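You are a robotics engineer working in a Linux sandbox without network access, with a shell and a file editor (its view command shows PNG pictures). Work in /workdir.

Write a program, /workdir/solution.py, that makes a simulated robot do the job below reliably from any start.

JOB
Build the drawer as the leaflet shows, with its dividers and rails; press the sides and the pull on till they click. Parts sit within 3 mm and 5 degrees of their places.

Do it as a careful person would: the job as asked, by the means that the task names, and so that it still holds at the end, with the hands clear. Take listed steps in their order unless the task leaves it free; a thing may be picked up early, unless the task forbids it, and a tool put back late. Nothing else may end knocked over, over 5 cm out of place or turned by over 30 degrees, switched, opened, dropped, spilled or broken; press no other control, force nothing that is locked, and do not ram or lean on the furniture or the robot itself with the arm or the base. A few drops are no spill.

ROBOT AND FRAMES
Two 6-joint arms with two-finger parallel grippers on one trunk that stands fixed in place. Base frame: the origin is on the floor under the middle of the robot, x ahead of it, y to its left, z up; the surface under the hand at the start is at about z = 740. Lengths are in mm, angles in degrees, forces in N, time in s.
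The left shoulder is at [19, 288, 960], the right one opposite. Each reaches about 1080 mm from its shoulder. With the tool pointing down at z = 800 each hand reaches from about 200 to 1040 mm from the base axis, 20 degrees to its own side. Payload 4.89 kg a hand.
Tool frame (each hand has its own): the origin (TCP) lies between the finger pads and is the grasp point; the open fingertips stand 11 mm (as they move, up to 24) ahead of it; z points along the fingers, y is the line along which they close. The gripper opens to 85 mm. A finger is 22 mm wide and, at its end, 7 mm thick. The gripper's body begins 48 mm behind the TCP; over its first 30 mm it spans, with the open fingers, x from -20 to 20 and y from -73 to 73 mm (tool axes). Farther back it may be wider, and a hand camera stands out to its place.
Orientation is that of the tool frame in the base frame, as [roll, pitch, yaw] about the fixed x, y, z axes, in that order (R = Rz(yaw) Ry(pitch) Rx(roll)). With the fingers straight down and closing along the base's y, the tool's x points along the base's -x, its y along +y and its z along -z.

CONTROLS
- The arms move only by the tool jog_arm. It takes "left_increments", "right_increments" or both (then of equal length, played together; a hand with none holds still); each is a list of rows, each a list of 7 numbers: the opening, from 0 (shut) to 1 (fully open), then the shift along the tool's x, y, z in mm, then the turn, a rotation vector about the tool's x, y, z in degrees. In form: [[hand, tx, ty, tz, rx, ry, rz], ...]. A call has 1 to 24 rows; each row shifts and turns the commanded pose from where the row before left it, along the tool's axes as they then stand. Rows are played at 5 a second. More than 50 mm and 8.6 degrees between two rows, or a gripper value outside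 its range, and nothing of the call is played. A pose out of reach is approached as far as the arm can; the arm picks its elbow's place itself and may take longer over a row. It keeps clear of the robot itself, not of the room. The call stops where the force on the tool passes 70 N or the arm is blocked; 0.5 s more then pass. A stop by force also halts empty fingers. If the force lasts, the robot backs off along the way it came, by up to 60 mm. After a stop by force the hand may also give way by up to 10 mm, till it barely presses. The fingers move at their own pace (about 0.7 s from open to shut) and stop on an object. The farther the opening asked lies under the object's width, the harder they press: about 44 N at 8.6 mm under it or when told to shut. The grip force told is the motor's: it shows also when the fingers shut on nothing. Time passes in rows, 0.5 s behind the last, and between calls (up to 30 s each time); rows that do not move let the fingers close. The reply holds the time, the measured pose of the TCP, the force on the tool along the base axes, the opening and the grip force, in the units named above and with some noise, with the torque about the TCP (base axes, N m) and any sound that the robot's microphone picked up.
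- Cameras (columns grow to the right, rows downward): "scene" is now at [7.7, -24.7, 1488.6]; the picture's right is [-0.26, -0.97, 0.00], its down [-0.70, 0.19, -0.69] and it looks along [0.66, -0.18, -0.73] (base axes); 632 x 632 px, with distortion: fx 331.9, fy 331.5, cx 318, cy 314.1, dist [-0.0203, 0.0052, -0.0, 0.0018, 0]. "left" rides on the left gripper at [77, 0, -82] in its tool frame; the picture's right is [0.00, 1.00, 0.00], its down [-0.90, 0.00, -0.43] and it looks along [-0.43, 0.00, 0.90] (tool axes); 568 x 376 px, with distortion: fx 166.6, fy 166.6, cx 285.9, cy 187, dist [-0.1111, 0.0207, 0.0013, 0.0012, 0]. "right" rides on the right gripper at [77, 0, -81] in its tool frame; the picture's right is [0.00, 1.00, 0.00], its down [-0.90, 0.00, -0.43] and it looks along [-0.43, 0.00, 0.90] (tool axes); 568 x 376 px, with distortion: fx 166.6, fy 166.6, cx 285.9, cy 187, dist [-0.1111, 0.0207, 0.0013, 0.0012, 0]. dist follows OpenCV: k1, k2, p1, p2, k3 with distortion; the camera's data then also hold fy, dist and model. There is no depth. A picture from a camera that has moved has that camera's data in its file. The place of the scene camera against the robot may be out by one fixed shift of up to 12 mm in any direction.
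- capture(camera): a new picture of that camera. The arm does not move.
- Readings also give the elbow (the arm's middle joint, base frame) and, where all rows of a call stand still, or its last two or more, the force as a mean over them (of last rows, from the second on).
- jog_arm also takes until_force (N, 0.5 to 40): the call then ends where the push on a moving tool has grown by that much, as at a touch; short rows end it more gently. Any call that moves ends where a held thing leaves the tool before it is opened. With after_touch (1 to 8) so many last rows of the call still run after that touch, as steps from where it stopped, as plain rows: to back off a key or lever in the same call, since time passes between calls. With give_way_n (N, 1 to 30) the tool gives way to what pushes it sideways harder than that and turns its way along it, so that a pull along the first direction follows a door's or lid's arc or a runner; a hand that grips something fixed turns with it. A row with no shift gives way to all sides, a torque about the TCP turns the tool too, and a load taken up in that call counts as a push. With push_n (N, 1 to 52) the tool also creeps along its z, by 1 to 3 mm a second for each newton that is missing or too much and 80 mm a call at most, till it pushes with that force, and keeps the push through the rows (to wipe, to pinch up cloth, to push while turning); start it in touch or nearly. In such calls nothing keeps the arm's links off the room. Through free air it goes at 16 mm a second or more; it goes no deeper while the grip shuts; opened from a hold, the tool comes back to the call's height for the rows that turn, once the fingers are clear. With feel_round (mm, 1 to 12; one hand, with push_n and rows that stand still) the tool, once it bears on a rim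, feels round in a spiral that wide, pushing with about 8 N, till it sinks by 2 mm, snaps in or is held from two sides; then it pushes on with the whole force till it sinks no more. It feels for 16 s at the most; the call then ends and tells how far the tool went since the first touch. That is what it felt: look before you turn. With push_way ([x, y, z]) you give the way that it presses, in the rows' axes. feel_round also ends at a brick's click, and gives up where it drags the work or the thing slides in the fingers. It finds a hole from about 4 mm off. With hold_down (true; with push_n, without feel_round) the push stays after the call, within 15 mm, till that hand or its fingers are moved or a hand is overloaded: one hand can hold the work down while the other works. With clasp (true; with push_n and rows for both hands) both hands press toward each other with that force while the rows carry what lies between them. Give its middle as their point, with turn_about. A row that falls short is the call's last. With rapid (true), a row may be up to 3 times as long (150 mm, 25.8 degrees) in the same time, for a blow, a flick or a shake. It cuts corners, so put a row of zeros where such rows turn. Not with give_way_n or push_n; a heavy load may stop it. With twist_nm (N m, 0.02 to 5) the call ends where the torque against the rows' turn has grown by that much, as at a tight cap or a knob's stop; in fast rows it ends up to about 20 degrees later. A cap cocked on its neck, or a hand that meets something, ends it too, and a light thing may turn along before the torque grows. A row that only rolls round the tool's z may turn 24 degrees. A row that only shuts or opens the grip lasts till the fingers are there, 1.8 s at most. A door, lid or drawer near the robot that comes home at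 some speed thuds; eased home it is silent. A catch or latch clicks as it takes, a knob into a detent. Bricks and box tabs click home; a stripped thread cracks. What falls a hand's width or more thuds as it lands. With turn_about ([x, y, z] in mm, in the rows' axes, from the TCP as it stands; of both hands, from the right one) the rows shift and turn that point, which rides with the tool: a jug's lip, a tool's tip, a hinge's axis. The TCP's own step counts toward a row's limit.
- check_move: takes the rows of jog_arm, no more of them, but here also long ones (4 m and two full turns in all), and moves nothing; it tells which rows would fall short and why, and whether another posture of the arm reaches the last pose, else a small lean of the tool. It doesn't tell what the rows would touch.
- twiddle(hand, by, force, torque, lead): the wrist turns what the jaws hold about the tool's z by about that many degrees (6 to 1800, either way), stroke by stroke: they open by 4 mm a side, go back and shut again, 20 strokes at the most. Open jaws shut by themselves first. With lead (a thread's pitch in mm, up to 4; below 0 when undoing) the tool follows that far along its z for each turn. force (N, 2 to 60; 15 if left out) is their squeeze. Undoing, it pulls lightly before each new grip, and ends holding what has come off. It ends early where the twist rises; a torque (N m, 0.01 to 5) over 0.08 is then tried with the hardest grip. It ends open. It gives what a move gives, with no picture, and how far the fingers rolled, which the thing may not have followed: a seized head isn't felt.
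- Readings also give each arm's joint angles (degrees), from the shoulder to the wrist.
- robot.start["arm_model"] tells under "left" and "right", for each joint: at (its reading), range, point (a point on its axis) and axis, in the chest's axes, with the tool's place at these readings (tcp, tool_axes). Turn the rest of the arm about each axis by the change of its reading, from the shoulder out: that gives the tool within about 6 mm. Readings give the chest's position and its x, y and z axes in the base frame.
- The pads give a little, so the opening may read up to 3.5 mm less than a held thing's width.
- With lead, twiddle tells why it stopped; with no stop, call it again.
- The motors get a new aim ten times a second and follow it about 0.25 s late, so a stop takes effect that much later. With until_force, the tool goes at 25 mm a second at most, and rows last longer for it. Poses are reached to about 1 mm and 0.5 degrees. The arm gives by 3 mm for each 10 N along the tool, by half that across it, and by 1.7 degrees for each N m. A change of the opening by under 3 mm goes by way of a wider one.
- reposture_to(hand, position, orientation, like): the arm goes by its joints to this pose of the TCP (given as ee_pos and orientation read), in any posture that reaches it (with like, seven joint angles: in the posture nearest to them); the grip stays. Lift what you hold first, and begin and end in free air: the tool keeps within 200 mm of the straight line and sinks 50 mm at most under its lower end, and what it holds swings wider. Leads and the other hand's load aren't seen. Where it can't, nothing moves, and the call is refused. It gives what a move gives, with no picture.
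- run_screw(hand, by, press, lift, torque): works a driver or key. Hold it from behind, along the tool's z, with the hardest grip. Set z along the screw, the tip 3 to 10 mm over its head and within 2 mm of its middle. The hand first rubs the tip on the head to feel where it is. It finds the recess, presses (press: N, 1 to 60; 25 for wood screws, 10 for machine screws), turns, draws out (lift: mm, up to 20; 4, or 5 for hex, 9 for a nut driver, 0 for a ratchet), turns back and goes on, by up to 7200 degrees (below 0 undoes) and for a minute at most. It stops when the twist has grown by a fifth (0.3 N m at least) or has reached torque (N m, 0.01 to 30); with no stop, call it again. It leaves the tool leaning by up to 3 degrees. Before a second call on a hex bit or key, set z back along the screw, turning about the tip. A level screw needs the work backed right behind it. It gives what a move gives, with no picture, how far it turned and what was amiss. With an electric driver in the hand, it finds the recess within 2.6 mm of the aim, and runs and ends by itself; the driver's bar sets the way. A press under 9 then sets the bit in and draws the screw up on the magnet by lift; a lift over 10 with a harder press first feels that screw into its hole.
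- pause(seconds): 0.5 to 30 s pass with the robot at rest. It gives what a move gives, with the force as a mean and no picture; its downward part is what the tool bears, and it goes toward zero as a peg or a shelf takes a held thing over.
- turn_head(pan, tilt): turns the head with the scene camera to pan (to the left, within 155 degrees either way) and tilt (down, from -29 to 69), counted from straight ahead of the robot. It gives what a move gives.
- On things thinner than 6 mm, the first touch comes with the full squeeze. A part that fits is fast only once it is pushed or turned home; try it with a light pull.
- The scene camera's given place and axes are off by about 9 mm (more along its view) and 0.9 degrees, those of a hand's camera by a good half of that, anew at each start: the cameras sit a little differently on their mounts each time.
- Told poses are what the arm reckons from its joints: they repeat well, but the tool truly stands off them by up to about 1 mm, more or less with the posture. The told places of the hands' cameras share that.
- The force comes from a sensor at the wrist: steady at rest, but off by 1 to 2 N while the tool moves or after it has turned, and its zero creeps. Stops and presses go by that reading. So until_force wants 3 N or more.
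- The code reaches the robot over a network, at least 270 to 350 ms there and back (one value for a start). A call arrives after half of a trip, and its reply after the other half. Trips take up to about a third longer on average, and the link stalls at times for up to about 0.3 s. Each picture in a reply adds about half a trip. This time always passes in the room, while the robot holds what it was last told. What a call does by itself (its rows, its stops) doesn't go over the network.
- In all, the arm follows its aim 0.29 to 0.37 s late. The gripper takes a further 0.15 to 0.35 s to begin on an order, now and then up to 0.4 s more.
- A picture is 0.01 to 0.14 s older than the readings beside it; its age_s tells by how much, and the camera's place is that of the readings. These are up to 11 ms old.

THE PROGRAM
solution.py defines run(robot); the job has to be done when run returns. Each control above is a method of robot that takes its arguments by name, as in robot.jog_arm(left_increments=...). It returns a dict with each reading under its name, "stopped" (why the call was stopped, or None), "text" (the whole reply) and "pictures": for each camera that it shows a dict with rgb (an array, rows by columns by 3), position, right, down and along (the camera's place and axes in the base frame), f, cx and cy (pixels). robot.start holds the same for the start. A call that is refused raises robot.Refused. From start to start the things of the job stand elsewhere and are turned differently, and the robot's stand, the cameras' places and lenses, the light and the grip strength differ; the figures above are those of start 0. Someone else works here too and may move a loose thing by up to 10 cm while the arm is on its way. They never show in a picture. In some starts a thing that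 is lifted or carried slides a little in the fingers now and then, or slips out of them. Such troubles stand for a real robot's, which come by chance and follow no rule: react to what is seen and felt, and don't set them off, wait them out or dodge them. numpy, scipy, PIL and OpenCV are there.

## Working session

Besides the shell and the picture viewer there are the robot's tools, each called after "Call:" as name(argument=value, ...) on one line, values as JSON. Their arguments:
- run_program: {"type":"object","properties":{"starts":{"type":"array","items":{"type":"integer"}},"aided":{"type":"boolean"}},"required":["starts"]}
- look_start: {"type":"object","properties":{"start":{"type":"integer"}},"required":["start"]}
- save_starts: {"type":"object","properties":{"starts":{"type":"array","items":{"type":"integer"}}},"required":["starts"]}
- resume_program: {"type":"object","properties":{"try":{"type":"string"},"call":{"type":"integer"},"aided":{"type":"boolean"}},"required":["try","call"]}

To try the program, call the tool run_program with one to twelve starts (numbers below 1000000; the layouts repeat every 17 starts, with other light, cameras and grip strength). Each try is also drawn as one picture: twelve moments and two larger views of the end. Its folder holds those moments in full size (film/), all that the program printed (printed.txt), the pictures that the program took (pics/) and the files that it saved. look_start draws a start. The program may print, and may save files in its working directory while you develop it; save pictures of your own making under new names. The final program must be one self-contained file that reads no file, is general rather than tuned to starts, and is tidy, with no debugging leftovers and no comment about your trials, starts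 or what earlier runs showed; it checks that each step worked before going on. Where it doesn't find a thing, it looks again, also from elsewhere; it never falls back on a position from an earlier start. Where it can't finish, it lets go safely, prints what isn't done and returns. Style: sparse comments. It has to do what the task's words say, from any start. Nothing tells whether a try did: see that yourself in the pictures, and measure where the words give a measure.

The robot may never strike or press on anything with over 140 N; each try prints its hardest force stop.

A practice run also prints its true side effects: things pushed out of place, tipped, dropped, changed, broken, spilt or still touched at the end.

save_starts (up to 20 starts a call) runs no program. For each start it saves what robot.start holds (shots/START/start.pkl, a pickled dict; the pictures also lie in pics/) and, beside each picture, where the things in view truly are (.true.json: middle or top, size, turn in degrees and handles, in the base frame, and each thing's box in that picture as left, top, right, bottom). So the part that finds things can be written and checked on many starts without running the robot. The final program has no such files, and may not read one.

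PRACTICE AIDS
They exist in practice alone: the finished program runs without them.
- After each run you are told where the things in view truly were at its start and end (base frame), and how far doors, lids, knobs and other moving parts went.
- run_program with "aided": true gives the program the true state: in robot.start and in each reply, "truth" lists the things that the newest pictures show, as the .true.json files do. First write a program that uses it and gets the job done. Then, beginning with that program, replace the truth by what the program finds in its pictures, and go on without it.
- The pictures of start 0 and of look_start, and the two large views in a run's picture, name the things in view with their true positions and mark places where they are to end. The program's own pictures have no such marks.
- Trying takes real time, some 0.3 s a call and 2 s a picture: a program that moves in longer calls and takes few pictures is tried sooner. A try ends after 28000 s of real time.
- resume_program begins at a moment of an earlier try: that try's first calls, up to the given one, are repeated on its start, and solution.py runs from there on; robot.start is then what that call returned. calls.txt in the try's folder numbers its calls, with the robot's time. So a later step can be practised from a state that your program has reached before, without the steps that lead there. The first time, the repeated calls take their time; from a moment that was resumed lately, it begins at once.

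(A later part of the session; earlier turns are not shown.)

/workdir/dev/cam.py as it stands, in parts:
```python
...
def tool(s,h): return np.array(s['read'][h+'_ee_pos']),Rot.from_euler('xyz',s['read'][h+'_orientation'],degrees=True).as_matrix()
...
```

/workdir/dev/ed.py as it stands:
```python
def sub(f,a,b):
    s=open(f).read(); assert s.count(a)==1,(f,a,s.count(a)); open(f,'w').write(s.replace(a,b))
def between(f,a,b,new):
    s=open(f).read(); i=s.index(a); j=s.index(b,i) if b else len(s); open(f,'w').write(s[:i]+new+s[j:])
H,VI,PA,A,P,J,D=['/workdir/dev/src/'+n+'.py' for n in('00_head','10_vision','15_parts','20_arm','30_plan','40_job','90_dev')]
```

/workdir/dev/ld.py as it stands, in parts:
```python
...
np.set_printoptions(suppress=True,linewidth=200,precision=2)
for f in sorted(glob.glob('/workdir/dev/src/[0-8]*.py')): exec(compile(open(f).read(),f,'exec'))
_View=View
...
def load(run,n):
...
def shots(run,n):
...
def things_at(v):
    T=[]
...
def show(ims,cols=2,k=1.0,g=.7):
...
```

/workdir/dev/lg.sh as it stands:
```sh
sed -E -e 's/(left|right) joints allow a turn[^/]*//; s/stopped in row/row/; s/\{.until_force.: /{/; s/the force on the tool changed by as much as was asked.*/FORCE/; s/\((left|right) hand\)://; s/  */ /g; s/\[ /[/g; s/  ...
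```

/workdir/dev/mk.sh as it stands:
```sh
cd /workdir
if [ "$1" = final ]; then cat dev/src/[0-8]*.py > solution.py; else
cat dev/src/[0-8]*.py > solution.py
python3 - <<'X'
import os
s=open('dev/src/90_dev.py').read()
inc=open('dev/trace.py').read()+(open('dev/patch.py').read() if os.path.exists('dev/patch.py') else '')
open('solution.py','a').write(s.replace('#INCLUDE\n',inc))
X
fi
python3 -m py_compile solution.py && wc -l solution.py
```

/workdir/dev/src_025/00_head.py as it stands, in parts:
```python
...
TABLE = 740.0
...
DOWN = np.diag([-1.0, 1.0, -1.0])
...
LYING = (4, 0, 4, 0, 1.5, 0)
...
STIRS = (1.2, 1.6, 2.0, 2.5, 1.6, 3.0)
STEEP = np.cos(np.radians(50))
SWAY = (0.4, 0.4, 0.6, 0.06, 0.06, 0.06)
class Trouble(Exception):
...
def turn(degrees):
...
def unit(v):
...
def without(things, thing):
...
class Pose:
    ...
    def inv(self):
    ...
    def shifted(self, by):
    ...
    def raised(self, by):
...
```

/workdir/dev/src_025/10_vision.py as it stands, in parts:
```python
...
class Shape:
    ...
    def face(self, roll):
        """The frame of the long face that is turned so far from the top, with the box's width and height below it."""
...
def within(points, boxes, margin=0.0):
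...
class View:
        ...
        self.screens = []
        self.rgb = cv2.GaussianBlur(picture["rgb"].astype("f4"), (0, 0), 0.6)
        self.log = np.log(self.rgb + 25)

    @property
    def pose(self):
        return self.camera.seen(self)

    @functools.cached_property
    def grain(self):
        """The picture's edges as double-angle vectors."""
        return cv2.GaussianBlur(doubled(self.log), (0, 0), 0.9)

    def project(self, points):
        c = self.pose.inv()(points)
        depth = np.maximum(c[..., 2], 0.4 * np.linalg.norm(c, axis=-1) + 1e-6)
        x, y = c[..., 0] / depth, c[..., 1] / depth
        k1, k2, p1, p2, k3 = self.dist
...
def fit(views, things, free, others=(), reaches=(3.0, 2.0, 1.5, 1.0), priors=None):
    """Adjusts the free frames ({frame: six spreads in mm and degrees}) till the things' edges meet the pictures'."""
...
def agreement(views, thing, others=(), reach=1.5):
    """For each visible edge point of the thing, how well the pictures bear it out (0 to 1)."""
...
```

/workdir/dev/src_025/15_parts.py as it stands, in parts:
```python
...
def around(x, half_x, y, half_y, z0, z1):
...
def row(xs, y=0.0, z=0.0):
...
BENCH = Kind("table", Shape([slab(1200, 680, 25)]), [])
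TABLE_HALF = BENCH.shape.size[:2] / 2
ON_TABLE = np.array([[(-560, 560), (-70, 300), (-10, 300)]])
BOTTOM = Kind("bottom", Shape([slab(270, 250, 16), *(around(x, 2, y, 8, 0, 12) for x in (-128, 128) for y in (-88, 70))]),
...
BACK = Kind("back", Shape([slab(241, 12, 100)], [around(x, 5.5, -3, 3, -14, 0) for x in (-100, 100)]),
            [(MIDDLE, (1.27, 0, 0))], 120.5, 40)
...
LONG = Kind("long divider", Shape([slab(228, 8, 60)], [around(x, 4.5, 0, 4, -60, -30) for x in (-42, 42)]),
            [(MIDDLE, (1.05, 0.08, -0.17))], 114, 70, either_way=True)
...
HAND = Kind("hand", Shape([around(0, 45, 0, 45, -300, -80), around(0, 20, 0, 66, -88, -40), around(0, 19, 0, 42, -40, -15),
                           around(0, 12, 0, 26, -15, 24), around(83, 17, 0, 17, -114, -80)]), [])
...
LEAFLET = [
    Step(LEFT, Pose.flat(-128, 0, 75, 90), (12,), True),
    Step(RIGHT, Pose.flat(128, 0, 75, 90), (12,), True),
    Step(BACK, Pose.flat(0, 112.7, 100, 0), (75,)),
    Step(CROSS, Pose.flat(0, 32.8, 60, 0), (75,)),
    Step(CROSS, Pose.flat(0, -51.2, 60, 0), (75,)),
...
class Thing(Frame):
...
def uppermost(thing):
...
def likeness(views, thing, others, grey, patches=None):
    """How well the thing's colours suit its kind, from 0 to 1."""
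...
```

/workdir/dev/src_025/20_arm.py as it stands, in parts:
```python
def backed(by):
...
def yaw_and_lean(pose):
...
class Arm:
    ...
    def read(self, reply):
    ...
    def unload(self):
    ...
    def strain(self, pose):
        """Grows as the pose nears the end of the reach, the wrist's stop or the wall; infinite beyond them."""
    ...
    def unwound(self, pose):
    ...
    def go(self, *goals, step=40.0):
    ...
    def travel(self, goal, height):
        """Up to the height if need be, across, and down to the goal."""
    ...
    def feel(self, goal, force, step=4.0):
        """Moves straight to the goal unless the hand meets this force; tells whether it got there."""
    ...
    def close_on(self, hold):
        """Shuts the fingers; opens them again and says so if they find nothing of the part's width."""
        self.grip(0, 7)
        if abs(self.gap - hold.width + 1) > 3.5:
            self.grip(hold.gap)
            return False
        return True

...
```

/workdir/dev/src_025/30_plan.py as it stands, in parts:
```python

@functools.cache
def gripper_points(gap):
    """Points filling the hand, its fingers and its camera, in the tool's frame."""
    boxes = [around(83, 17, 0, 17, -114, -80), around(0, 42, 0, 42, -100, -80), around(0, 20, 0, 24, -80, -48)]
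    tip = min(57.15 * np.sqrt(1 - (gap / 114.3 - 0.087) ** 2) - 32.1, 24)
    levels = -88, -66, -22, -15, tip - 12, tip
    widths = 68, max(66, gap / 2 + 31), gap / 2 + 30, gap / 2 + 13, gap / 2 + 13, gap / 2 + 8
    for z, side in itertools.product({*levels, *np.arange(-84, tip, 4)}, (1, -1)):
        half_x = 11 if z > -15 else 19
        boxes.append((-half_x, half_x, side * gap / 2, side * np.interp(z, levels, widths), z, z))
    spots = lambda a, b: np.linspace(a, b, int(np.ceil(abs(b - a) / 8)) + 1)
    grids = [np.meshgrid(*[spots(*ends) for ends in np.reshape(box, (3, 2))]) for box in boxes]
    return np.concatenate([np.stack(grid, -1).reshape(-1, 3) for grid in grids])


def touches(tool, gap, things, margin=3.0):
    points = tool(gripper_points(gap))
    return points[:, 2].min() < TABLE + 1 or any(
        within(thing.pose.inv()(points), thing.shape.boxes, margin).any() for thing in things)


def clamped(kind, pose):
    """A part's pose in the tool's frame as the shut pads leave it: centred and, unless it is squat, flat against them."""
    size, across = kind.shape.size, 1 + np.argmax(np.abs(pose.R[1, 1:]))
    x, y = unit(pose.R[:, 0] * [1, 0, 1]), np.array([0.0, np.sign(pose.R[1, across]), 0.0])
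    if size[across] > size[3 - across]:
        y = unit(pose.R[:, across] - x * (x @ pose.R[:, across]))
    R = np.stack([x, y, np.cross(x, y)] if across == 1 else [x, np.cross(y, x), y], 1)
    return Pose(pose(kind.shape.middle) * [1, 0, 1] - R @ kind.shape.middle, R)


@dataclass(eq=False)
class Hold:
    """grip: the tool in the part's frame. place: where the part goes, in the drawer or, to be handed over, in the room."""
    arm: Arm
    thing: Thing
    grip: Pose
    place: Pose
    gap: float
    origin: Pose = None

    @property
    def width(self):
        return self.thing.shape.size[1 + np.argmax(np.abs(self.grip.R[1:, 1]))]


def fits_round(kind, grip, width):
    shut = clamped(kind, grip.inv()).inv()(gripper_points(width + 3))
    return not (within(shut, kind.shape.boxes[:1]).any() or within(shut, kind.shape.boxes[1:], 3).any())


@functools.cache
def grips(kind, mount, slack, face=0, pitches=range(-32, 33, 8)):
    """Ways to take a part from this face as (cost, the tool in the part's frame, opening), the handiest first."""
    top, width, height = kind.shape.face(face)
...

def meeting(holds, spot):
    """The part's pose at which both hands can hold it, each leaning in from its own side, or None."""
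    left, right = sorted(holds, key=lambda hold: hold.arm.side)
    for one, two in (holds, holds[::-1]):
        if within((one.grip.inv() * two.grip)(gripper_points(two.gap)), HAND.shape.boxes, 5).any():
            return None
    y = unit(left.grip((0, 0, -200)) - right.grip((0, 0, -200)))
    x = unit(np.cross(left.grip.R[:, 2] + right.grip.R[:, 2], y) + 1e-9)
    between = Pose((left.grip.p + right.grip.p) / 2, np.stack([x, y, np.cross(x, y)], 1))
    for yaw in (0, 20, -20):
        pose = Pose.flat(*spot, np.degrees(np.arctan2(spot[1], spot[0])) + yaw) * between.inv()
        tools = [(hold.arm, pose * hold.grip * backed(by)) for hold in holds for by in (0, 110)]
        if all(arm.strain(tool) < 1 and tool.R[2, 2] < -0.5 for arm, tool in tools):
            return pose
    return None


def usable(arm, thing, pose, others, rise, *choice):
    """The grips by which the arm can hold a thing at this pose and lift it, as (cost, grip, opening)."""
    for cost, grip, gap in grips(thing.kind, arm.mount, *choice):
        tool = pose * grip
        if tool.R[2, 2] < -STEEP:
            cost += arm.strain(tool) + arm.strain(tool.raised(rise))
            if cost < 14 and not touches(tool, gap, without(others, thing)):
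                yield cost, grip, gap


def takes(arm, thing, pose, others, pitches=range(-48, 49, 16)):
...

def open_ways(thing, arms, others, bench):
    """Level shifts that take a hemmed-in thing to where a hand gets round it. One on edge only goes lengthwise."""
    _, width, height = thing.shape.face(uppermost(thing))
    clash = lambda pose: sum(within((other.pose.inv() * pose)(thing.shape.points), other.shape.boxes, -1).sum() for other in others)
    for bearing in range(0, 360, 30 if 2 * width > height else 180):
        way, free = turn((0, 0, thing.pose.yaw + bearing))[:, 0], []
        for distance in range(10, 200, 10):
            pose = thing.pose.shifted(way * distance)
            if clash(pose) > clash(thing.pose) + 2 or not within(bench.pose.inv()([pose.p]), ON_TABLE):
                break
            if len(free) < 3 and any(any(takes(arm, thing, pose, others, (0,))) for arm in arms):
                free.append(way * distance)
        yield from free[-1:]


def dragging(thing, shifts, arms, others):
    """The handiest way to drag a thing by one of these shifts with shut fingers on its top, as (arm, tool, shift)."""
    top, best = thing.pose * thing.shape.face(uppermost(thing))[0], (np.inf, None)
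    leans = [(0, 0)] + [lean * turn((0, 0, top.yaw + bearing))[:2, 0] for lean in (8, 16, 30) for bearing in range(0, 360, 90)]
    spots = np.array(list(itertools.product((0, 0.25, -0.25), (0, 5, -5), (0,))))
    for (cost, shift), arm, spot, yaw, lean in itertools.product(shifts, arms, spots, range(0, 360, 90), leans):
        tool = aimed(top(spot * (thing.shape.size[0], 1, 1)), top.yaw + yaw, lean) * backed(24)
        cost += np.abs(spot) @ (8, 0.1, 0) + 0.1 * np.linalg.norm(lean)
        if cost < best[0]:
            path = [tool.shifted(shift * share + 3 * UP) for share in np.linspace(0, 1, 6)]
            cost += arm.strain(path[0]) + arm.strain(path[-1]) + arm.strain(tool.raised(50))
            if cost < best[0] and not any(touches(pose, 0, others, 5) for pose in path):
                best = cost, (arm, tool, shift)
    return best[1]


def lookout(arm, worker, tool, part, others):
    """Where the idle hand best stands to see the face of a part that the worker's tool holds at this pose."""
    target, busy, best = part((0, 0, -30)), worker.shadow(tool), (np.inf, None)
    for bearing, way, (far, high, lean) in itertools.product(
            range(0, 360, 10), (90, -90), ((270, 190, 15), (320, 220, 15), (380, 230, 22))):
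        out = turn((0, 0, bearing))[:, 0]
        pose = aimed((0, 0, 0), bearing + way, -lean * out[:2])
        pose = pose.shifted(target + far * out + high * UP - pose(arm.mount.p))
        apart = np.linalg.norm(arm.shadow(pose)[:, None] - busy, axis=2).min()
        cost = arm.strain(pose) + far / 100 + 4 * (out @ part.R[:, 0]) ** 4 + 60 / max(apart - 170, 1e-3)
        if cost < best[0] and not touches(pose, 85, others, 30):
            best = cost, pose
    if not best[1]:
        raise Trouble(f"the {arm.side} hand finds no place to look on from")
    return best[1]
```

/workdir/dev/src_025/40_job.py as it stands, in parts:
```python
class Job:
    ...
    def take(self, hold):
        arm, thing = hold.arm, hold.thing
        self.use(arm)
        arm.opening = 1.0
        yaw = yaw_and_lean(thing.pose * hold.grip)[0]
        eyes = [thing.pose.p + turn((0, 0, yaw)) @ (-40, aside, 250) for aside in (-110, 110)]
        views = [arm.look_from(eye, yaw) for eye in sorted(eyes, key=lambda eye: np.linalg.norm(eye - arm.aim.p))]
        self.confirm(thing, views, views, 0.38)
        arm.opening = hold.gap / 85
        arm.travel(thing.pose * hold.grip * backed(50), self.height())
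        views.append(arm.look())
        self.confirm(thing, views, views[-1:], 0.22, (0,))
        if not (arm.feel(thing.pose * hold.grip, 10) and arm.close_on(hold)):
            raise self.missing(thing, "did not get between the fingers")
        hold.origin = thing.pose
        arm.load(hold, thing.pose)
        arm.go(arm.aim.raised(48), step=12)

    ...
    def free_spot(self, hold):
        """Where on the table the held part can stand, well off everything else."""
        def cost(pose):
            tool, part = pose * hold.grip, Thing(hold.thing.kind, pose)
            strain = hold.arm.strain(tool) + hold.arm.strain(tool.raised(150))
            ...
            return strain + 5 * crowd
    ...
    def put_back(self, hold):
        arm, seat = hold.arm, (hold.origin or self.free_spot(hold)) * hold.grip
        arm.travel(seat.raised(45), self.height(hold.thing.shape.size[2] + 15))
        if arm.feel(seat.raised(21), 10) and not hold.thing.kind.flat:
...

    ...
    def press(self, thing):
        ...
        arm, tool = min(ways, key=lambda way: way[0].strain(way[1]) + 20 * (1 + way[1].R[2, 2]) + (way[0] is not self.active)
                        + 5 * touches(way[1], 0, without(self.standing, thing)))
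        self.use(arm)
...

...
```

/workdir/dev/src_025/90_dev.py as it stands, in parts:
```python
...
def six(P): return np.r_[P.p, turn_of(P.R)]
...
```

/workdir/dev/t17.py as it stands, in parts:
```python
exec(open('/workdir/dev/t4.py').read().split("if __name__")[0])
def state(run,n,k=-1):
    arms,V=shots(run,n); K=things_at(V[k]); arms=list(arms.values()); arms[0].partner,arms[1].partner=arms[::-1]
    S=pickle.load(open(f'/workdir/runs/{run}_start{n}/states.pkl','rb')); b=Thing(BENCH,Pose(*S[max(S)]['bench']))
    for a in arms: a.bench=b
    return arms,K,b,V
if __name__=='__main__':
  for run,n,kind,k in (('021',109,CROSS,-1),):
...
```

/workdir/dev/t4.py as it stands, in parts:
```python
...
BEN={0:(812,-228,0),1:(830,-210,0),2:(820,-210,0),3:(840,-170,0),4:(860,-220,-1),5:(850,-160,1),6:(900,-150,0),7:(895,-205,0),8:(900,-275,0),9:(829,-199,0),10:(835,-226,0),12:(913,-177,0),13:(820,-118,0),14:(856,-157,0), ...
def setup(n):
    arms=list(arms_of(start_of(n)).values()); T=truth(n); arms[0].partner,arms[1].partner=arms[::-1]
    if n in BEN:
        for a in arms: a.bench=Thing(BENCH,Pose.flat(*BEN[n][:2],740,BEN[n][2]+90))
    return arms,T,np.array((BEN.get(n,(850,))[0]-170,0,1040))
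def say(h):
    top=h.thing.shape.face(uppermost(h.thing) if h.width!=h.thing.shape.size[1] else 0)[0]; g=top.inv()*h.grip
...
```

```bash
cd /workdir; cat > /tmp/e.py <<'X'
exec(open('/workdir/dev/ed.py').read())
sub(H,'STEEP = np.cos(np.radians(50))','STEEP = np.cos(np.radians(56))')
sub(PA,'(-560, 560), (-70, 300), (-10, 300)','(-560, 560), (-70, 324), (-10, 300)')
between(P,'@functools.cache\ndef gripper_points','def clamped','''@functools.cache
def gripper_points(gap):
    """Points filling the hand, its fingers and its camera, in the tool's frame."""
    boxes = [around(83, 17, 0, 17, -114, -80), around(0, 42, 0, 42, -100, -80), around(0, 20, 0, 24, -80, -48)]
    boxes += [around(0, 42, 0, 42, z, z) for z in (-140, -180, -220)]
    tip = min(57.15 * np.sqrt(1 - (gap / 114.3 - 0.087) ** 2) - 32.1, 24)
    levels = -88, -66, -22, -15, tip - 12, tip
    widths = 68, max(66, gap / 2 + 31), gap / 2 + 30, gap / 2 + 13, gap / 2 + 13, gap / 2 + 8
    for z, side in itertools.product({*levels, *np.arange(-84, tip, 4)}, (1, -1)):
        half_x = 11 if z > -15 else 19
        boxes.append((-half_x, half_x, side * gap / 2, side * np.interp(z, levels, widths), z, z))
    spots = lambda a, b: np.linspace(a, b, int(np.ceil(abs(b - a) / 8)) + 1)
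    grids = [np.meshgrid(*[spots(*ends) for ends in np.reshape(box, (3, 2))]) for box in boxes]
    return np.concatenate([np.stack(grid, -1).reshape(-1, 3) for grid in grids])


def touches(arm, tool, gap, things, margin=3.0):
    points = tool(gripper_points(gap))
    low = arm.bench.pose.inv()(points[points[:, 2] < TABLE + 1])
    return (low[:, 1] < TABLE_HALF[1] + 4).any() or any(
        within(thing.pose.inv()(points), thing.shape.boxes, margin).any() for thing in things)


''')
sub(P,'''    return Pose(pose(kind.shape.middle) * [1, 0, 1] - R @ kind.shape.middle, R)
''','''    pinched = np.clip(pose.inv()((0, 0, 12)), *kind.shape.boxes[0].T)
    pinched[across] = kind.shape.middle[across]
    return Pose(pose(pinched) * [1, 0, 1] - R @ pinched, R)
''')
sub(P,'''        return self.thing.shape.size[1 + np.argmax(np.abs(self.grip.R[1:, 1]))]
''','''        return self.thing.shape.size[1 + np.argmax(np.abs(self.grip.R[1:, 1]))]

    @property
    def scoops(self):
        """Tells whether the fingers can only shut on the part as it is lifted."""
        return np.abs(self.grip.R[:, 1]).max() < 0.94

    @property
    def held(self):
        return clamped(self.thing.kind, self.grip.inv()).inv()
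''')
between(P,'@functools.cache\ndef grips','def meeting','''def pinches(kind, face, spot, pitch, way):
    """Grips from above round a face, as (cost, the tool in the part's frame, opening)."""
    top, width, height = kind.shape.face(face)
    flat = kind.flat or face
    rolls = [roll for roll in (0, 8, -8, 16, -16) if roll == 0 or flat and width * abs(roll) < 40 * height]
    for roll, (depth, play, tight) in itertools.product(rolls, ((20, 20, 0.0), (14, 16, 1.0), (9, 13, 2.5))):
        gap = min(width + play, 85)
        grip = Pose((spot, 0, -depth), turn((roll, 0, 0)) @ turn((0, pitch, 0)) @ turn((0, 0, way)) @ DOWN) * backed(12)
        if flat:
            lowest = min(grip(gripper_points(opening))[:, 2].min() for opening in (width, gap))
            grip = grip.raised(min(height / 4, 3) - height - lowest)
        if fits_round(kind, top * grip, width):
            yield 0.4 * abs(roll) + tight, top * grip, gap


def scoops(kind, face, spot, pitch, way):
    """Slanting grips with one finger under the top edge of a board that lies with this broad face up."""
    up, thickness = (1 if face == 270 else -1), kind.shape.size[1]
    for roll, depth in itertools.product((25, 43), (9, 1)):
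        sin, cos = np.sin(np.radians(roll)), np.cos(np.radians(roll))
        gap = (thickness + 3 + (depth + 12 + abs(pitch) / 6) * sin) / cos + 2
        edge = Pose((spot, -up * thickness / 2, 0), turn((-up * roll, 0, 0)))
        grip = Pose((0, up * (gap / 2 - 2), -depth), turn((0, pitch, 0)) @ turn((0, 0, way)) @ DOWN) * backed(12)
        yield 0.05 * roll - 0.3 * depth + 2, edge * grip, gap


@functools.cache
def grips(kind, mount, slack, face=0, pitches=range(-32, 33, 8)):
    """Ways to take a part that has this face up, as (cost, the tool in the part's frame, opening), the handiest first."""
    sort, reach = (pinches, slack) if kind.shape.face(face)[1] < 78 else (scoops, slack + 10)
    result = []
    for way, spot, pitch in itertools.product((0, 180), np.arange(-reach, reach + 1, 10), pitches):
        for cost, grip, gap in sort(kind, face, spot, pitch, way):
            x, _, z = grip.inv()((kind.mark * (1 if way else -1), 0, 0)) - mount.p
            blind = np.degrees(np.arctan2(x, z)) > 20
            result.append((cost + 2.0 * abs(spot) / (slack + 1) + 0.12 * abs(pitch) + 3 * blind, grip, gap))
    return sorted(result, key=lambda way: way[0])


def direct(step, things, arms, drawer, others):
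    """The handiest hold by which one arm can both take a thing and set it in its place."""
    kind, best = step.kind, (np.inf, [])
    for arm, thing, place in itertools.product(arms, things, step.places):
        for cost, grip, gap in grips(kind, arm.mount, kind.slack, uppermost(thing)):
            if cost >= best[0]:
                break
            hold = Hold(arm, thing, grip, place, gap)
            take, put = thing.pose * grip, drawer.pose * place * hold.held
            if max(take.R[2, 2], put.R[2, 2]) < -STEEP:
                cost += sum(arm.strain(pose) for pose in (take, take.raised(50), put, put.raised(step.entries[0] + 30)))
                cost += 0.003 * abs(arm.unwound(take)[3] - arm.unwound(put)[3])
                if cost < best[0] and not any(touches(arm, tool, gap, without(others, thing)) for tool in (take, put)):
                    best = cost, [hold]
    return best[1]


''')
between(P,'def meeting','def usable','''def meeting(holds, spot):
    """The part's pose at which both hands can hold it, each leaning in from its own side, or None."""
    tools = {hold: hold.held for hold in sorted(holds, key=lambda hold: hold.arm.side)}
    for one, two in (holds, holds[::-1]):
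        if within((tools[one].inv() * tools[two])(gripper_points(two.gap)), HAND.shape.boxes, 5).any():
            return None
    left, right = tools.values()
    y = unit(left((0, 0, -200)) - right((0, 0, -200)))
    x = unit(np.cross(left.R[:, 2] + right.R[:, 2], y) + 1e-9)
    between = Pose((left.p + right.p) / 2, np.stack([x, y, np.cross(x, y)], 1))
    for yaw in (0, 20, -20):
        pose = Pose.flat(*spot, np.degrees(np.arctan2(spot[1], spot[0])) + yaw) * between.inv()
        stands = [(hold.arm, pose * tool * backed(by)) for hold, tool in tools.items() for by in (0, 110)]
        if all(arm.strain(tool) < 1 and tool.R[2, 2] < -0.5 for arm, tool in stands):
            return pose
    return None


''')
sub(P,'''    @property
    def held(self):''','''    @functools.cached_property
    def held(self):''')
sub(P,'touches(tool, gap, without(others, thing)):\n                yield','touches(arm, tool, gap, without(others, thing)):\n                yield')
sub(P,'touches(pose, 0, others, 5)','touches(arm, pose, 0, others, 5)')
sub(P,'touches(pose, 85, others, 30)','touches(arm, pose, 85, others, 30)')
sub(J,'touches(way[1], 0,','touches(*way, 0,')
sub(P,'''        for distance in range(10, 200, 10):
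            pose = thing.pose.shifted(way * distance)
            if clash(pose) > clash(thing.pose) + 2 or not within(bench.pose.inv()([pose.p]), ON_TABLE):
                break
            if len(free) < 3 and any(any(takes(arm, thing, pose, others, (0,))) for arm in arms):
                free.append(way * distance)
''','''        for distance in range(5, 350, 5):
            pose = thing.pose.shifted(way * distance)
            if len(free) == 4 or clash(pose) > clash(thing.pose) + 2 or not on_table(bench, pose(thing.shape.middle)):
                break
            if any(any(takes(arm, thing, pose, others, (0, -32, 32))) for arm in arms):
                free.append(way * distance)
''')
sub(P,'def open_ways','''def on_table(bench, point):
    x, y, _ = bench.pose.inv()(point)
    return abs(x) < TABLE_HALF[0] - 40 and -70 < y < TABLE_HALF[1] - 16


def open_ways''')
sub(PA,'ON_TABLE = np.array([[(-560, 560), (-70, 324), (-10, 300)]])\n','')
sub(P,'''        if cost < best[0]:
            path =''','''        if cost < best[0] and on_table(arm.bench, tool((0, 0, 24)) + shift):
            path =''')
sub(A,'''        if abs(self.gap - hold.width + 1) > 3.5:''','''        if not hold.width - 4.5 < self.gap < (hold.gap if hold.scoops else hold.width + 2.5):''')
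sub(J,'''        hold.origin = thing.pose
''','''        hold.origin = None if hold.scoops else thing.pose
''')
sub(J,'tool, part = pose * hold.grip, Thing','tool, part = pose * hold.held, Thing')
sub(J,'arm, seat = hold.arm, (hold.origin or self.free_spot(hold)) * hold.grip','arm, seat = hold.arm, hold.origin * hold.grip if hold.origin else self.free_spot(hold) * hold.held')
X
python3 /tmp/e.py; sed -i 's/    if n in BEN:/    if 1:/; s/Pose.flat(\*BEN\[n\]\[:2\],740,BEN\[n\]\[2\]+90)/Pose.flat(*BEN[n][:2],740,BEN[n][2]+90)/; s/BEN={/BEN={11:(846,477,45),/' dev/t4.py; python3 dev/t4.py
cat > dev/t19.py <<'E'
exec(open('/workdir/dev/t17.py').read().split("if __name__")[0])
arms,K,b,V=state('020',4,100); t=[x for x in K if x.kind is BACK and x.parent is None][0]; O=without(K,t); t0=time.time()
b.local=Pose.flat(885,-210,740,90); print(six(t.pose),b.pose.inv()(t.pose(t.shape.middle)),uppermost(t))
print(direct(LEAFLET[2],[t],arms,K[0],K),'%.0fs'%(time.time()-t0))
sh=list(open_ways(t,arms,O,b)); print(sh,'%.0fs'%(time.time()-t0))
w=dragging(t,sorted([(np.linalg.norm(s)/30,s) for s in sh],key=lambda p:p[0]),arms,O); print(w and (w[0].side,w[1].p,yaw_and_lean(w[1]),w[2]),'%.0fs'%(time.time()-t0))
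t.local=t.local.shifted(w[2]); print(b.pose.inv()(t.pose(t.shape.middle)))
h=direct(LEAFLET[2],[t],arms,K[0],K)[0]; print(h.arm.side,six(h.grip),six(h.held),h.gap,yaw_and_lean(t.pose*h.grip),(t.pose*h.grip).p,'%.0fs'%(time.time()-t0))
E
python3 dev/t19.py
```

```text
0 r0/0 r0/0 r-20/0 r-20/0 r-20/0 r-10/0 r-10/0 r-10/0 r-10/0 r0/-8/r7 r-40/48>l0/0 37
1 r0/0 r0/0 r-20/0 r-20/0 r-20/0 l-20/0 r-20/0 r-10/0 r-10/0 l0/16 l-40/48>r0/0 21
2 r0/0 r0/0 r-30/16*>l10/-32 r-20/0 l-20/0 r-10/0 l-20/0 r-10/0 r-10/0 l20/-8 r0/0 23
3 l0/0 r0/0 r-20/0 r-20/0 l-20/0 l-20/0 l-20/0 r-10/0 r10/0 l10/0 r0/0 11
4 r0/0 r0/0 r-20/0 r-20/0 r-20/0 l-20/0 r-20/8 r-10/0 r-10/0 l50/-32 r0/-8 21
5 r0/0 r0/0 r-20/0 l-20/0 l-20/0 l-20/0 l-20/0 r-10/0 r-10/0 l10/0 r0/0 13
6 l0/0 r0/0 r-20/0 r-20/0 l-20/0 l-20/0 l-20/0 r-10/0 r-20/16 r0/-8/r15* r0/16 31
7 r0/0 r0/0 r-20/0 r-20/0 r-20/0 r-20/0 r-20/8 r-10/0 l10/0 r50/0 r0/-16 23
8 r0/0 r0/0 r-20/0 r-20/0 r-20/0 r-10/0 r-10/0 r-10/0 r-20/0 r-10/0/r8 r0/0 38
9 r0/0 r0/0 r-20/0 r-20/0 r-20/0 r-10/0 r-10/0 r-10/0 r10/0 r-20/8 r0/0 20
10 r0/0 r0/0 r-20/0 r-20/0 r-20/0 r-20/0 l-20/0 r10/0 r10/0 l-10/0 r0/8 24
11 l0/0 l0/0 l-20/0 l-20/0 l-20/0 l-20/0 l-20/0 l-10/32 l10/0 l0/-24 l0/0 17
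12 l0/0 r0/0 r-20/0 r-20/0 l-20/0 l-20/0 r-20/8 r-10/0 r-10/0 r50/-32 r0/-8 52
13 l0/0 r0/0 r-20/0 l-20/0 l-20/0 l-20/0 l-20/0 r-10/0 r10/0 l10/0 NONE 26
14 l0/0 r0/0 r-20/0 r-20/0 l-20/0 l-20/0 l-20/0 r-10/0 r20/0 l20/-16 r0/16 25
15 l0/0 r0/0 r-20/0 r-20/0 l-20/0 l-20/0 l-70/0 r-10/0 r-10/0 l20/-32 NONE 44
16 r0/0 r0/16 r-20/0 r-20/0 r-20/0 r-10/0 r-10/0 r-10/0 r10/0 r-10/0 r0/0 35Traceback (most recent call last):
  File "/workdir/dev/t19.py", line 1, in <module>
    exec(open('/workdir/dev/t17.py').read().split("if __name__")[0])
    ~~~~^^^^^^^^^^^^^^^^^^^^^^^^^^^^^^^^^^^^^^^^^^^^^^^^^^^^^^^^^^^^
  File "<string>", line 1
    exec(open('/workdir/dev/t4.py').read().split("
                                                 ^
SyntaxError: unterminated string literal (detected at line 1)
```

```bash
cd /workdir; sed -i "s|glob.glob('/workdir/dev/src/\[0-8\]\*.py')|glob.glob('/workdir/dev/'+__import__('os').environ.get('SRC','src')+'/[0-8]*.py')|" dev/ld.py; python3 - <<'X'
s=open('/workdir/dev/t4.py').read()
s=s.replace("return arms,T,np.array((BEN.get(n,(850,))[0]-170,0,1040))","spots=arms[0].bench.pose(row(range(-450,451,10),170,300))\n    return arms,T,spots[cdist(spots,[a.base for a in arms]).max(1).argmin()]")
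s=s.replace("def say(h)","""def state(run,n,k=-1):
    arms,V=shots(run,n); K=things_at(V[k]); arms=list(arms.values()); arms[0].partner,arms[1].partner=arms[::-1]
    S=pickle.load(open(f'/workdir/runs/{run}_start{n}/states.pkl','rb')); b=Thing(BENCH,Pose(*S[max(S)]['bench']))
    for a in arms: a.bench=b
    return arms,K,b,V
def say(h)""")
open('/workdir/dev/t4.py','w').write(s)
X
sed -i '1s/t17/t4/' dev/t19.py
(SRC=src_025 python3 dev/t4.py 13 15 0 2 > /tmp/o1 &  python3 dev/t4.py 13 15 0 2; wait; cat /tmp/o1); python3 dev/t19.py
```

```text
13 l0/0 r0/0 r-20/0 l-20/0 l-20/0 l-20/0 l-20/0 r-10/0 r10/0 l10/0 NONE 24
15 l0/0 r0/0 r-20/0 r-20/0 l-20/0 l-20/0 l-70/0 r-10/0 r-10/0 l20/-32 NONE 52
0 r0/0 r0/0 r-20/0 r-20/0 r-20/0 r-10/0 r-10/0 r-10/0 r-10/0 r0/-8/r7 r-40/48>l0/0 53
2 r0/0 r0/0 r-30/16*>l10/-32 r-20/0 l-20/0 r-10/0 l-20/0 r-10/0 r-10/0 l20/-8 r0/0 36
13 l0/0 r0/0 r-20/0 l-20/0 l-20/0 l-20/0 l-20/0 r-10/0 r10/0 l10/0 r0/0/r-8 7
15 l0/0 r0/0 r-20/0 r-20/0 l-20/0 l-20/0 l-70/0 r-10/0 r-10/0 l20/-32 r0/-16/r-7** 13
0 r0/0 r0/0 r-20/0 r-20/0 r-20/0 r-20/0 r-20/0 r-10/0 r-10/0 r0/-8/r7 r0/8/r-7* 9
2 r0/0 r0/0 r-30/16*>l10/-32 r-20/0 l-20/0 r-20/0 l-20/0 r-10/0 r-10/0 l20/-8 r0/0 13Traceback (most recent call last):
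  File "/workdir/dev/t19.py", line 2, in <module>
    arms,K,b,V=state('020',4,100); t=[x for x in K if x.kind is BACK and x.parent is None][0]; O=without(K,t); t0=time.time()
                                     ~~~~~~~~~~~~~~~~~~~~~~~~~~~~~~~~~~~~~~~~~~~~~~~~~~~~~^^^
IndexError: list index out of range
```

```bash
cd /workdir; cat > /tmp/e.py <<'X'
exec(open('/workdir/dev/ed.py').read())
sub(P,'''    pinched[across] = kind.shape.middle[across]
    return Pose(pose(pinched) * [1, 0, 1] - R @ pinched, R)
''','''    pinched[across] = middle[across]
    return Pose((pose(pinched) - R @ pinched) * [1, 0, 1] - (R @ middle) * [0, 1, 0], R)
''')
sub(P,'size, across = kind.shape.size, 1 +','size, middle, across = kind.shape.size, kind.shape.middle, 1 +')
X
python3 /tmp/e.py
cat > /tmp/t.py <<'E'
exec(open('/workdir/dev/t4.py').read().split("if __name__")[0])
arms,T,spot=setup(0); t0=time.time()
print([(round(c,2),six(g).round().tolist()) for c,g,gap in grips(LONG,arms[1].mount,LONG.slack)[:6]],time.time()-t0)
print(arms[1].mount.p)
E
python3 /tmp/t.py;  SRC=src_025 python3 /tmp/t.py; python3 dev/t4.py 13 15 0; sed -i "s/state('020',4,100)/state('020',4,-1)/" dev/t19.py; python3 dev/t19.py
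```

```text
[(np.float64(0.28), [-10.0, 0.0, -8.0, 0.0, 180.0, 0.0]), (np.float64(0.28), [10.0, 0.0, -8.0, 180.0, -0.0, 0.0]), (np.float64(0.56), [-20.0, 0.0, -8.0, 0.0, 180.0, 0.0]), (np.float64(0.56), [20.0, 0.0, -8.0, 180.0, -0.0, 0.0]), (np.float64(0.85), [-30.0, 0.0, -8.0, 0.0, 180.0, 0.0]), (np.float64(0.85), [30.0, 0.0, -8.0, 180.0, -0.0, 0.0])] 0.744441032409668
[ 77.84   0.9  -81.26]
[(np.float64(0.28), [-10.0, 0.0, -8.0, 0.0, 180.0, 0.0]), (np.float64(0.28), [10.0, 0.0, -8.0, 180.0, -0.0, 0.0]), (np.float64(0.56), [-20.0, 0.0, -8.0, 0.0, 180.0, 0.0]), (np.float64(0.56), [20.0, 0.0, -8.0, 180.0, -0.0, 0.0]), (np.float64(0.85), [-30.0, 0.0, -8.0, 0.0, 180.0, 0.0]), (np.float64(0.85), [30.0, 0.0, -8.0, 180.0, -0.0, 0.0])] 0.59407639503479
[ 77.84   0.9  -81.26]
13 l0/0 r0/0 r-20/0 l-20/0 l-20/0 l-20/0 l-20/0 r-10/0 r10/0 l10/0 r0/0/r-8 21
15 l0/0 r0/0 r-20/0 r-20/0 l-20/0 l-20/0 l-70/0 r-10/0 r-10/0 l20/-32 r0/-16/r-7** 45
0 r0/0 r0/0 r-20/0 r-20/0 r-20/0 r-10/0 r-10/0 r-10/0 r-10/0 r0/-8/r7 r0/8/r-7* 44Traceback (most recent call last):
  File "/workdir/dev/t19.py", line 2, in <module>
    arms,K,b,V=state('020',4,-1); t=[x for x in K if x.kind is BACK and x.parent is None][0]; O=without(K,t); t0=time.time()
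                                    ~~~~~~~~~~~~~~~~~~~~~~~~~~~~~~~~~~~~~~~~~~~~~~~~~~~~~^^^
IndexError: list index out of range
```

```bash
cd /workdir; cat > /tmp/e.py <<'X'
exec(open('/workdir/dev/ed.py').read())
sub(P,'''    @functools.cached_property
    def held(self):
        return clamped(self.thing.kind, self.grip.inv()).inv()
''','''    @property
    def held(self):
        return shut_grip(self.thing.kind, self.grip)
''')
sub(P,'''@dataclass(eq=False)
class Hold''','''@functools.cache
def shut_grip(kind, grip):
    return clamped(kind, grip.inv()).inv()


@dataclass(eq=False)
class Hold''')
sub(P,'clamped(kind, grip.inv()).inv()(gripper_points(width + 3))','shut_grip(kind, grip)(gripper_points(width + 3))')
X
python3 /tmp/e.py; python3 - <<'X'
s=open('/workdir/dev/t19.py').read()
s=s.replace("t=[x for x in K if x.kind is BACK and x.parent is None][0];","t=Thing(BACK,Pose((624,-413,746),turn((0,0,-13.5))@turn((90,0,0))),freedom=LYING); K=[x for x in K if x.kind is not BACK]+[t];")
open('/workdir/dev/t19.py','w').write(s)
X
python3 dev/t19.py
```

```text
[ 624.   -413.    746.     89.55  -10.6   -10.6 ] [-154.38  249.33    6.  ] 270
[] 3s
[array([-63.2 ,  15.17,   0.  ]), array([-62.32, -18.46,   0.  ]), array([-58.51, -61.66,   0.  ])] 57s
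('right', array([ 635.67, -364.38,  776.  ]), (-13.500000000000004, array([0., 0.])), array([-63.2 ,  15.17,   0.  ])) 58s
[-139.21  312.53    6.  ]
right [-40.     9.98 -10.8    0.   167.48 -65.97] [-40.     0.    -6.35   0.   180.     0.  ] 42.092728725369824 (-13.500000000000002, array([10.97, 45.7 ])) [ 524.42 -377.99  755.98] 59s
```

```bash
cd /workdir; cat > dev/topple.py <<'E'
_si=Job.set_in; TODO=list(PUTS)
def set_in(j,step,hold):
    if not TODO: return _si(j,step,hold)
    x,y,z,yaw,roll=TODO.pop(0); arm=hold.arm; h=hold.thing.shape.size[2]
    ways=[Pose.flat(x,y,z,yaw+w)*Pose(R=turn((s*roll,0,0)))*Pose((0,0,h))*hold.thing.local.inv() for w,s in((0,1),(180,-1))]
    ways=ways[:1] if globals().get('EXACT') else ways
    tool=min(ways,key=lambda t:abs(arm.unwound(t)[3]-arm.unwound(arm.aim)[3]))
    arm.travel(tool.raised(40),j.height(h+15)); arm.feel(tool,8)
    arm.unload(); arm.grip(85); arm.go(arm.aim*backed(60),step=30); hold.thing.lost=True
    raise Trouble('TEST')
Job.set_in=set_in
E
cat > dev/resume.py <<'E'
RUN='021_start106'; CALL=112; STEPS=1
PATCH='PUTS=[(670,-330,746,-8,30)]\n'+open('/workdir/dev/topple.py').read()
E
sh dev/mk.sh
```

```text
1763 solution.py
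```

Call:
resume_program(try="021_start106", call=112, aided=true)

```text
start 106: the program ran to its end; ended at 548 s after 93 calls; force stops 0; side effects: none; picture: runs/026_start106/film.png
truly, at the start (base frame, mm): drawer bottom middle [720.0, -177.0, 754.0], turned -9.0 degrees; drawer back middle [725.0, -544.0, 799.0], turned 13.0 degrees; drawer front middle [739.0, -605.0, 816.0], turned 13.0 degrees; cross divider middle [768.0, 86.0, 779.0], turned 2.0 degrees; long divider middle [764.0, 178.0, 779.0], turned 2.0 degrees; cross divider middle [766.0, 132.0, 779.0], turned 2.0 degrees; long divider middle [762.0, 224.0, 779.0], turned 2.0 degrees; gallery rail middle [953.0, 16.0, 749.0], turned 14.0 degrees; gallery rail middle [931.0, -412.0, 749.0], turned -7.0 degrees; left drawer side middle [770.0, 33.0, 786.0], turned -88.0 degrees; right drawer side middle [771.0, -375.0, 777.0], turned 103.0 degrees; edge pull middle [960.0, -215.0, 749.0], turned -96.0 degrees; board rack middle [726.0, -548.0, 753.0], turned -77.0 degrees; board rack middle [766.0, 130.0, 753.0], turned -88.0 degrees
truly, at the end (base frame, mm): drawer bottom middle [722.0, -178.0, 754.0], turned -9.0 degrees; drawer back middle [739.0, -66.0, 806.0], turned -9.0 degrees; drawer front middle [739.0, -605.0, 816.0], turned 13.0 degrees; cross divider middle [768.0, 86.0, 779.0], turned 2.0 degrees; long divider middle [764.0, 178.0, 779.0], turned 2.0 degrees; cross divider middle [766.0, 132.0, 779.0], turned 2.0 degrees; long divider middle [762.0, 224.0, 779.0], turned 2.0 degrees; gallery rail middle [953.0, 16.0, 749.0], turned 14.0 degrees; gallery rail middle [931.0, -412.0, 749.0], turned -7.0 degrees; left drawer side middle [598.0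, -159.0, 794.0], turned -9.0 degrees; right drawer side middle [845.0, -197.0, 794.0], turned -9.0 degrees; edge pull middle [960.0, -215.0, 749.0], turned -96.0 degrees
TEST
no back is seen where a hand can take it
no back is seen where a hand can take it
enough
Not done: cross divider, cross divider, long divider, long divider, front, rail, rail, pull
```

```bash
cd /workdir; sh dev/lg.sh $(ls runs | tail -1) 330
```

```text
STEP back call 112
capture keys ['stopped', 'text', 'taken', 'truth', 'pictures']
 there #1 [724.4 -544.8 849. 13.2] [0.74 0.75] like 0.98
 there #2 [724.4 -544.6 849. 13.2] [0.74 0.75 0.52] like 0.95
take back None right grip [-20. 0. -8.] (0.0, ([0., 0.])) gap 32.0 12.1 held [20.26 0. 8.76 0. 0.1 0.] F [-0.2 0.2 -2.] call 121 24s
search #8 [(([656., -424., 746., 90., -6., -6.]), array([663.3, -374.9, 746.]), (4, 0, 4, 0, 1.5, 0))] TRUE [([664.0, -374.0, 746.0], -8.0, 90, [740.0, 752.0])] 55s
 jog 139 r 18 {4} [664.1 -375.2 775.9] F [-0.4 0.4 1.1] T [-0.05 -0.04 0.] gap 0.0 / row 13 FORCE
 slide right [-94.1 13.01 0.] [572.1 -362.4 775.8] (-7.799301864754813, ([0.42, 0.14])) F [5.1 -1.4 8.] ['chest axes: [[1.0, 0.0, 0.0001], [0.0, 1.0, -0.0001], [-0.0001, 0.0001, 1.0]]', 'head pan, tilt: [-12.9, 44.6]']
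drag [565.3 -411.9 746. -7.9] 77s
search #13 [(([578., -313., 746., -90., 6., -6.]), array([571.5, -362.1, 746.]), (4, 0, 4, 0, 1.5, 0))] TRUE [([572.0, -361.0, 746.0], -8.0, 90, [740.0, 752.0])] 55s
 jog 155 r 18 {4} [571.5 -362.4 775.9] F [-0.3 -0.9 0.] T [0.13 -0.1 0.02] gap 0.0 / row 13 FORCE
 slide right [-7.89 6.15 0.] [565.5 -357.2 775.8] (-7.9003490673567685, ([0.38, -0.15])) F [3.2 -2.9 7.9] ['chest axes: [[1.0, 0.0, 0.0001], [0.0, 1.0, 0.0], [-0.0001, 0.0, 1.0]]', 'head pan, tilt: [-12.9, 44.6]']
drag [572.4 -307.7 746. -7.9] 77s
search #18 [(([559., -406., 746., 90., -6., -6.]), array([565.6, -356.9, 746.]), (4, 0, 4, 0, 1.5, 0))] TRUE [([566.0, -356.0, 746.0], -8.0, 90, [740.0, 752.0])] 55s
 there #19 [558.8 -406.4 746. -8.] [0.8 0.7] like 0.60
 there #20 [558.6 -406.2 746. -8.1] [0.81 0.68 0.7] like 0.57
take back None right grip [-40. 9.98 -10.8] (0.0, ([0., -43.])) gap 42.092728725369824 14.3 held [40.13 0. 4.69 0. 0.18 0.] F [0.6 2.4 1.8] call 178 45s
 line #22 D [720.9 -178.7 -8.6] s 0.53 0.51 0.49 0.72 held [40. -0.1 -0.8] -0.0 off [0.8 -0.8 99.2 -0. -0.1 -0.] true dz -1.2 h 1/0.5
 line #24 D [721. -178.5 -8.7] s 0.53 0.52 0.49 0.74 held [40.1 0.1 -0.2] -0.1 off [-0.2 0.5 83.5 -0.1 -0.2 0.1] true dz -1.5 h 0/1.0
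 line #26 D [721.3 -178.5 -8.8] s 0.55 0.55 0.48 0.76 held [40.1 0.1 -0.1] -0.3 off [-0.5 0.2 68.8 0. -0.4 0.1] true dz -1.8 h 0/1.5
 jog 194 r 8 {10} [698.8 -59.8 857.6] F [-1. 0.7 0.5] T [0.11 -0.34 0.19] gap 12.1 / row 7 FORCE
 line #28 D [721.6 -178.1 -8.8] s 0.59 0.52 0.53 0.75 held [40. 0.4 -0.2] -0.6 off [-0.7 0.7 0.9 -0.2 -0.3 0.1] true dz -0.9 h 0/1.4
 insert above seat 1.5 F [-1. 0.7 0.5] set() call 196
 sits True [-0.3 0.7 0.8 -0.2 -0.1 0.] s 0.64 0.70
set back None call 202 83s
work TROUBLE enough
END 205 calls 32 shots 510 s jog 232 capture 49
```

```bash
cd /workdir; cat > /tmp/t.py <<'E'
exec(open('/workdir/dev/ld.py').read())
arms,V=shots('026',106); S=pickle.load(open('/workdir/runs/026_start106/states.pkl','rb')); grey=S[min(S)]['grey']
print([x for x in V[-1].raw['truth'] if 'back' in x['name']])
for i in (3,8,13):
    W=V[i:i+5]; K=things_at(V[i+5]); t=[x for x in K if x.kind is BACK][0]; O=without(K,t); print(six(t.pose))
    t=Thing(BACK,t.pose.shifted(np.r_[[x for x in W[2].raw['truth'] if 'back' in x['name']][0]['centre']]-t.pose(t.shape.middle)),freedom=LYING)
    m=Pose(t.shape.middle)
    for h in np.eye(4,3)*180:
        w=Thing(BACK,t.pose*m*Pose(R=turn(h))*m.inv(),freedom=LYING); fit(W,[w],{w:w.freedom},O,(2,1.2)); a=agreement(W,w,O)
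        print('  ',h,w.pose.R[:,0].round(1),w.pose.R[:,2].round(1),len(a),'%.1f like %.2f'%((a-.3).sum(),likeness(W,w,O,grey)))
show([V[10],V[15]],1,2.0)
E
python3 /tmp/t.py
```

```text
[{'name': 'drawer back', 'centre': [739.0, -66.0, 806.0], 'size': [241.0, 12.0, 100.0], 'yaw': -9.0, 'tilt': 0, 'foot_top_z': [756.0, 856.0]}]
[ 565.25 -411.93  746.     89.85   -6.18   -6.18]
   [180.   0.   0.] [ 1.  -0.1  0. ] [ 0.1  1.  -0. ] 553 236.1 like 0.84
   [  0. 180.   0.] [-1.   0.1 -0. ] [ 0.1  1.  -0. ] 525 245.0 like 0.84
   [  0.   0. 180.] [-1.   0.1 -0. ] [-0.1 -1.   0. ] 551 236.2 like 0.73
   [0. 0. 0.] [ 1.  -0.1  0. ] [-0.1 -1.   0. ] 526 246.1 like 0.72
[ 572.39 -307.68  746.    -89.84    6.22   -6.22]
   [180.   0.   0.] [ 1.  -0.1  0. ] [-0.1 -1.   0. ] 440 223.5 like 0.52
   [  0. 180.   0.] [-1.   0.1 -0. ] [-0.1 -1.   0. ] 480 212.9 like 0.52
   [  0.   0. 180.] [-1.   0.1 -0. ] [0.1 1.  0. ] 437 225.7 like 0.89
   [0. 0. 0.] [ 1.  -0.1  0. ] [0.1 1.  0. ] 478 208.2 like 0.89
[ 558.61 -406.43  746.     89.84   -6.29   -6.29]
   [180.   0.   0.] [ 1.  -0.1 -0. ] [ 0.1  1.  -0. ] 435 205.7 like 0.76
   [  0. 180.   0.] [-1.   0.1  0. ] [ 0.1  1.  -0. ] 416 217.5 like 0.76
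   [  0.   0. 180.] [-1.   0.1  0. ] [-0.1 -1.   0. ] 438 210.0 like 0.91
   [0. 0. 0.] [ 1.  -0.1 -0. ] [-0.1 -1.   0. ] 413 217.1 like 0.91
```

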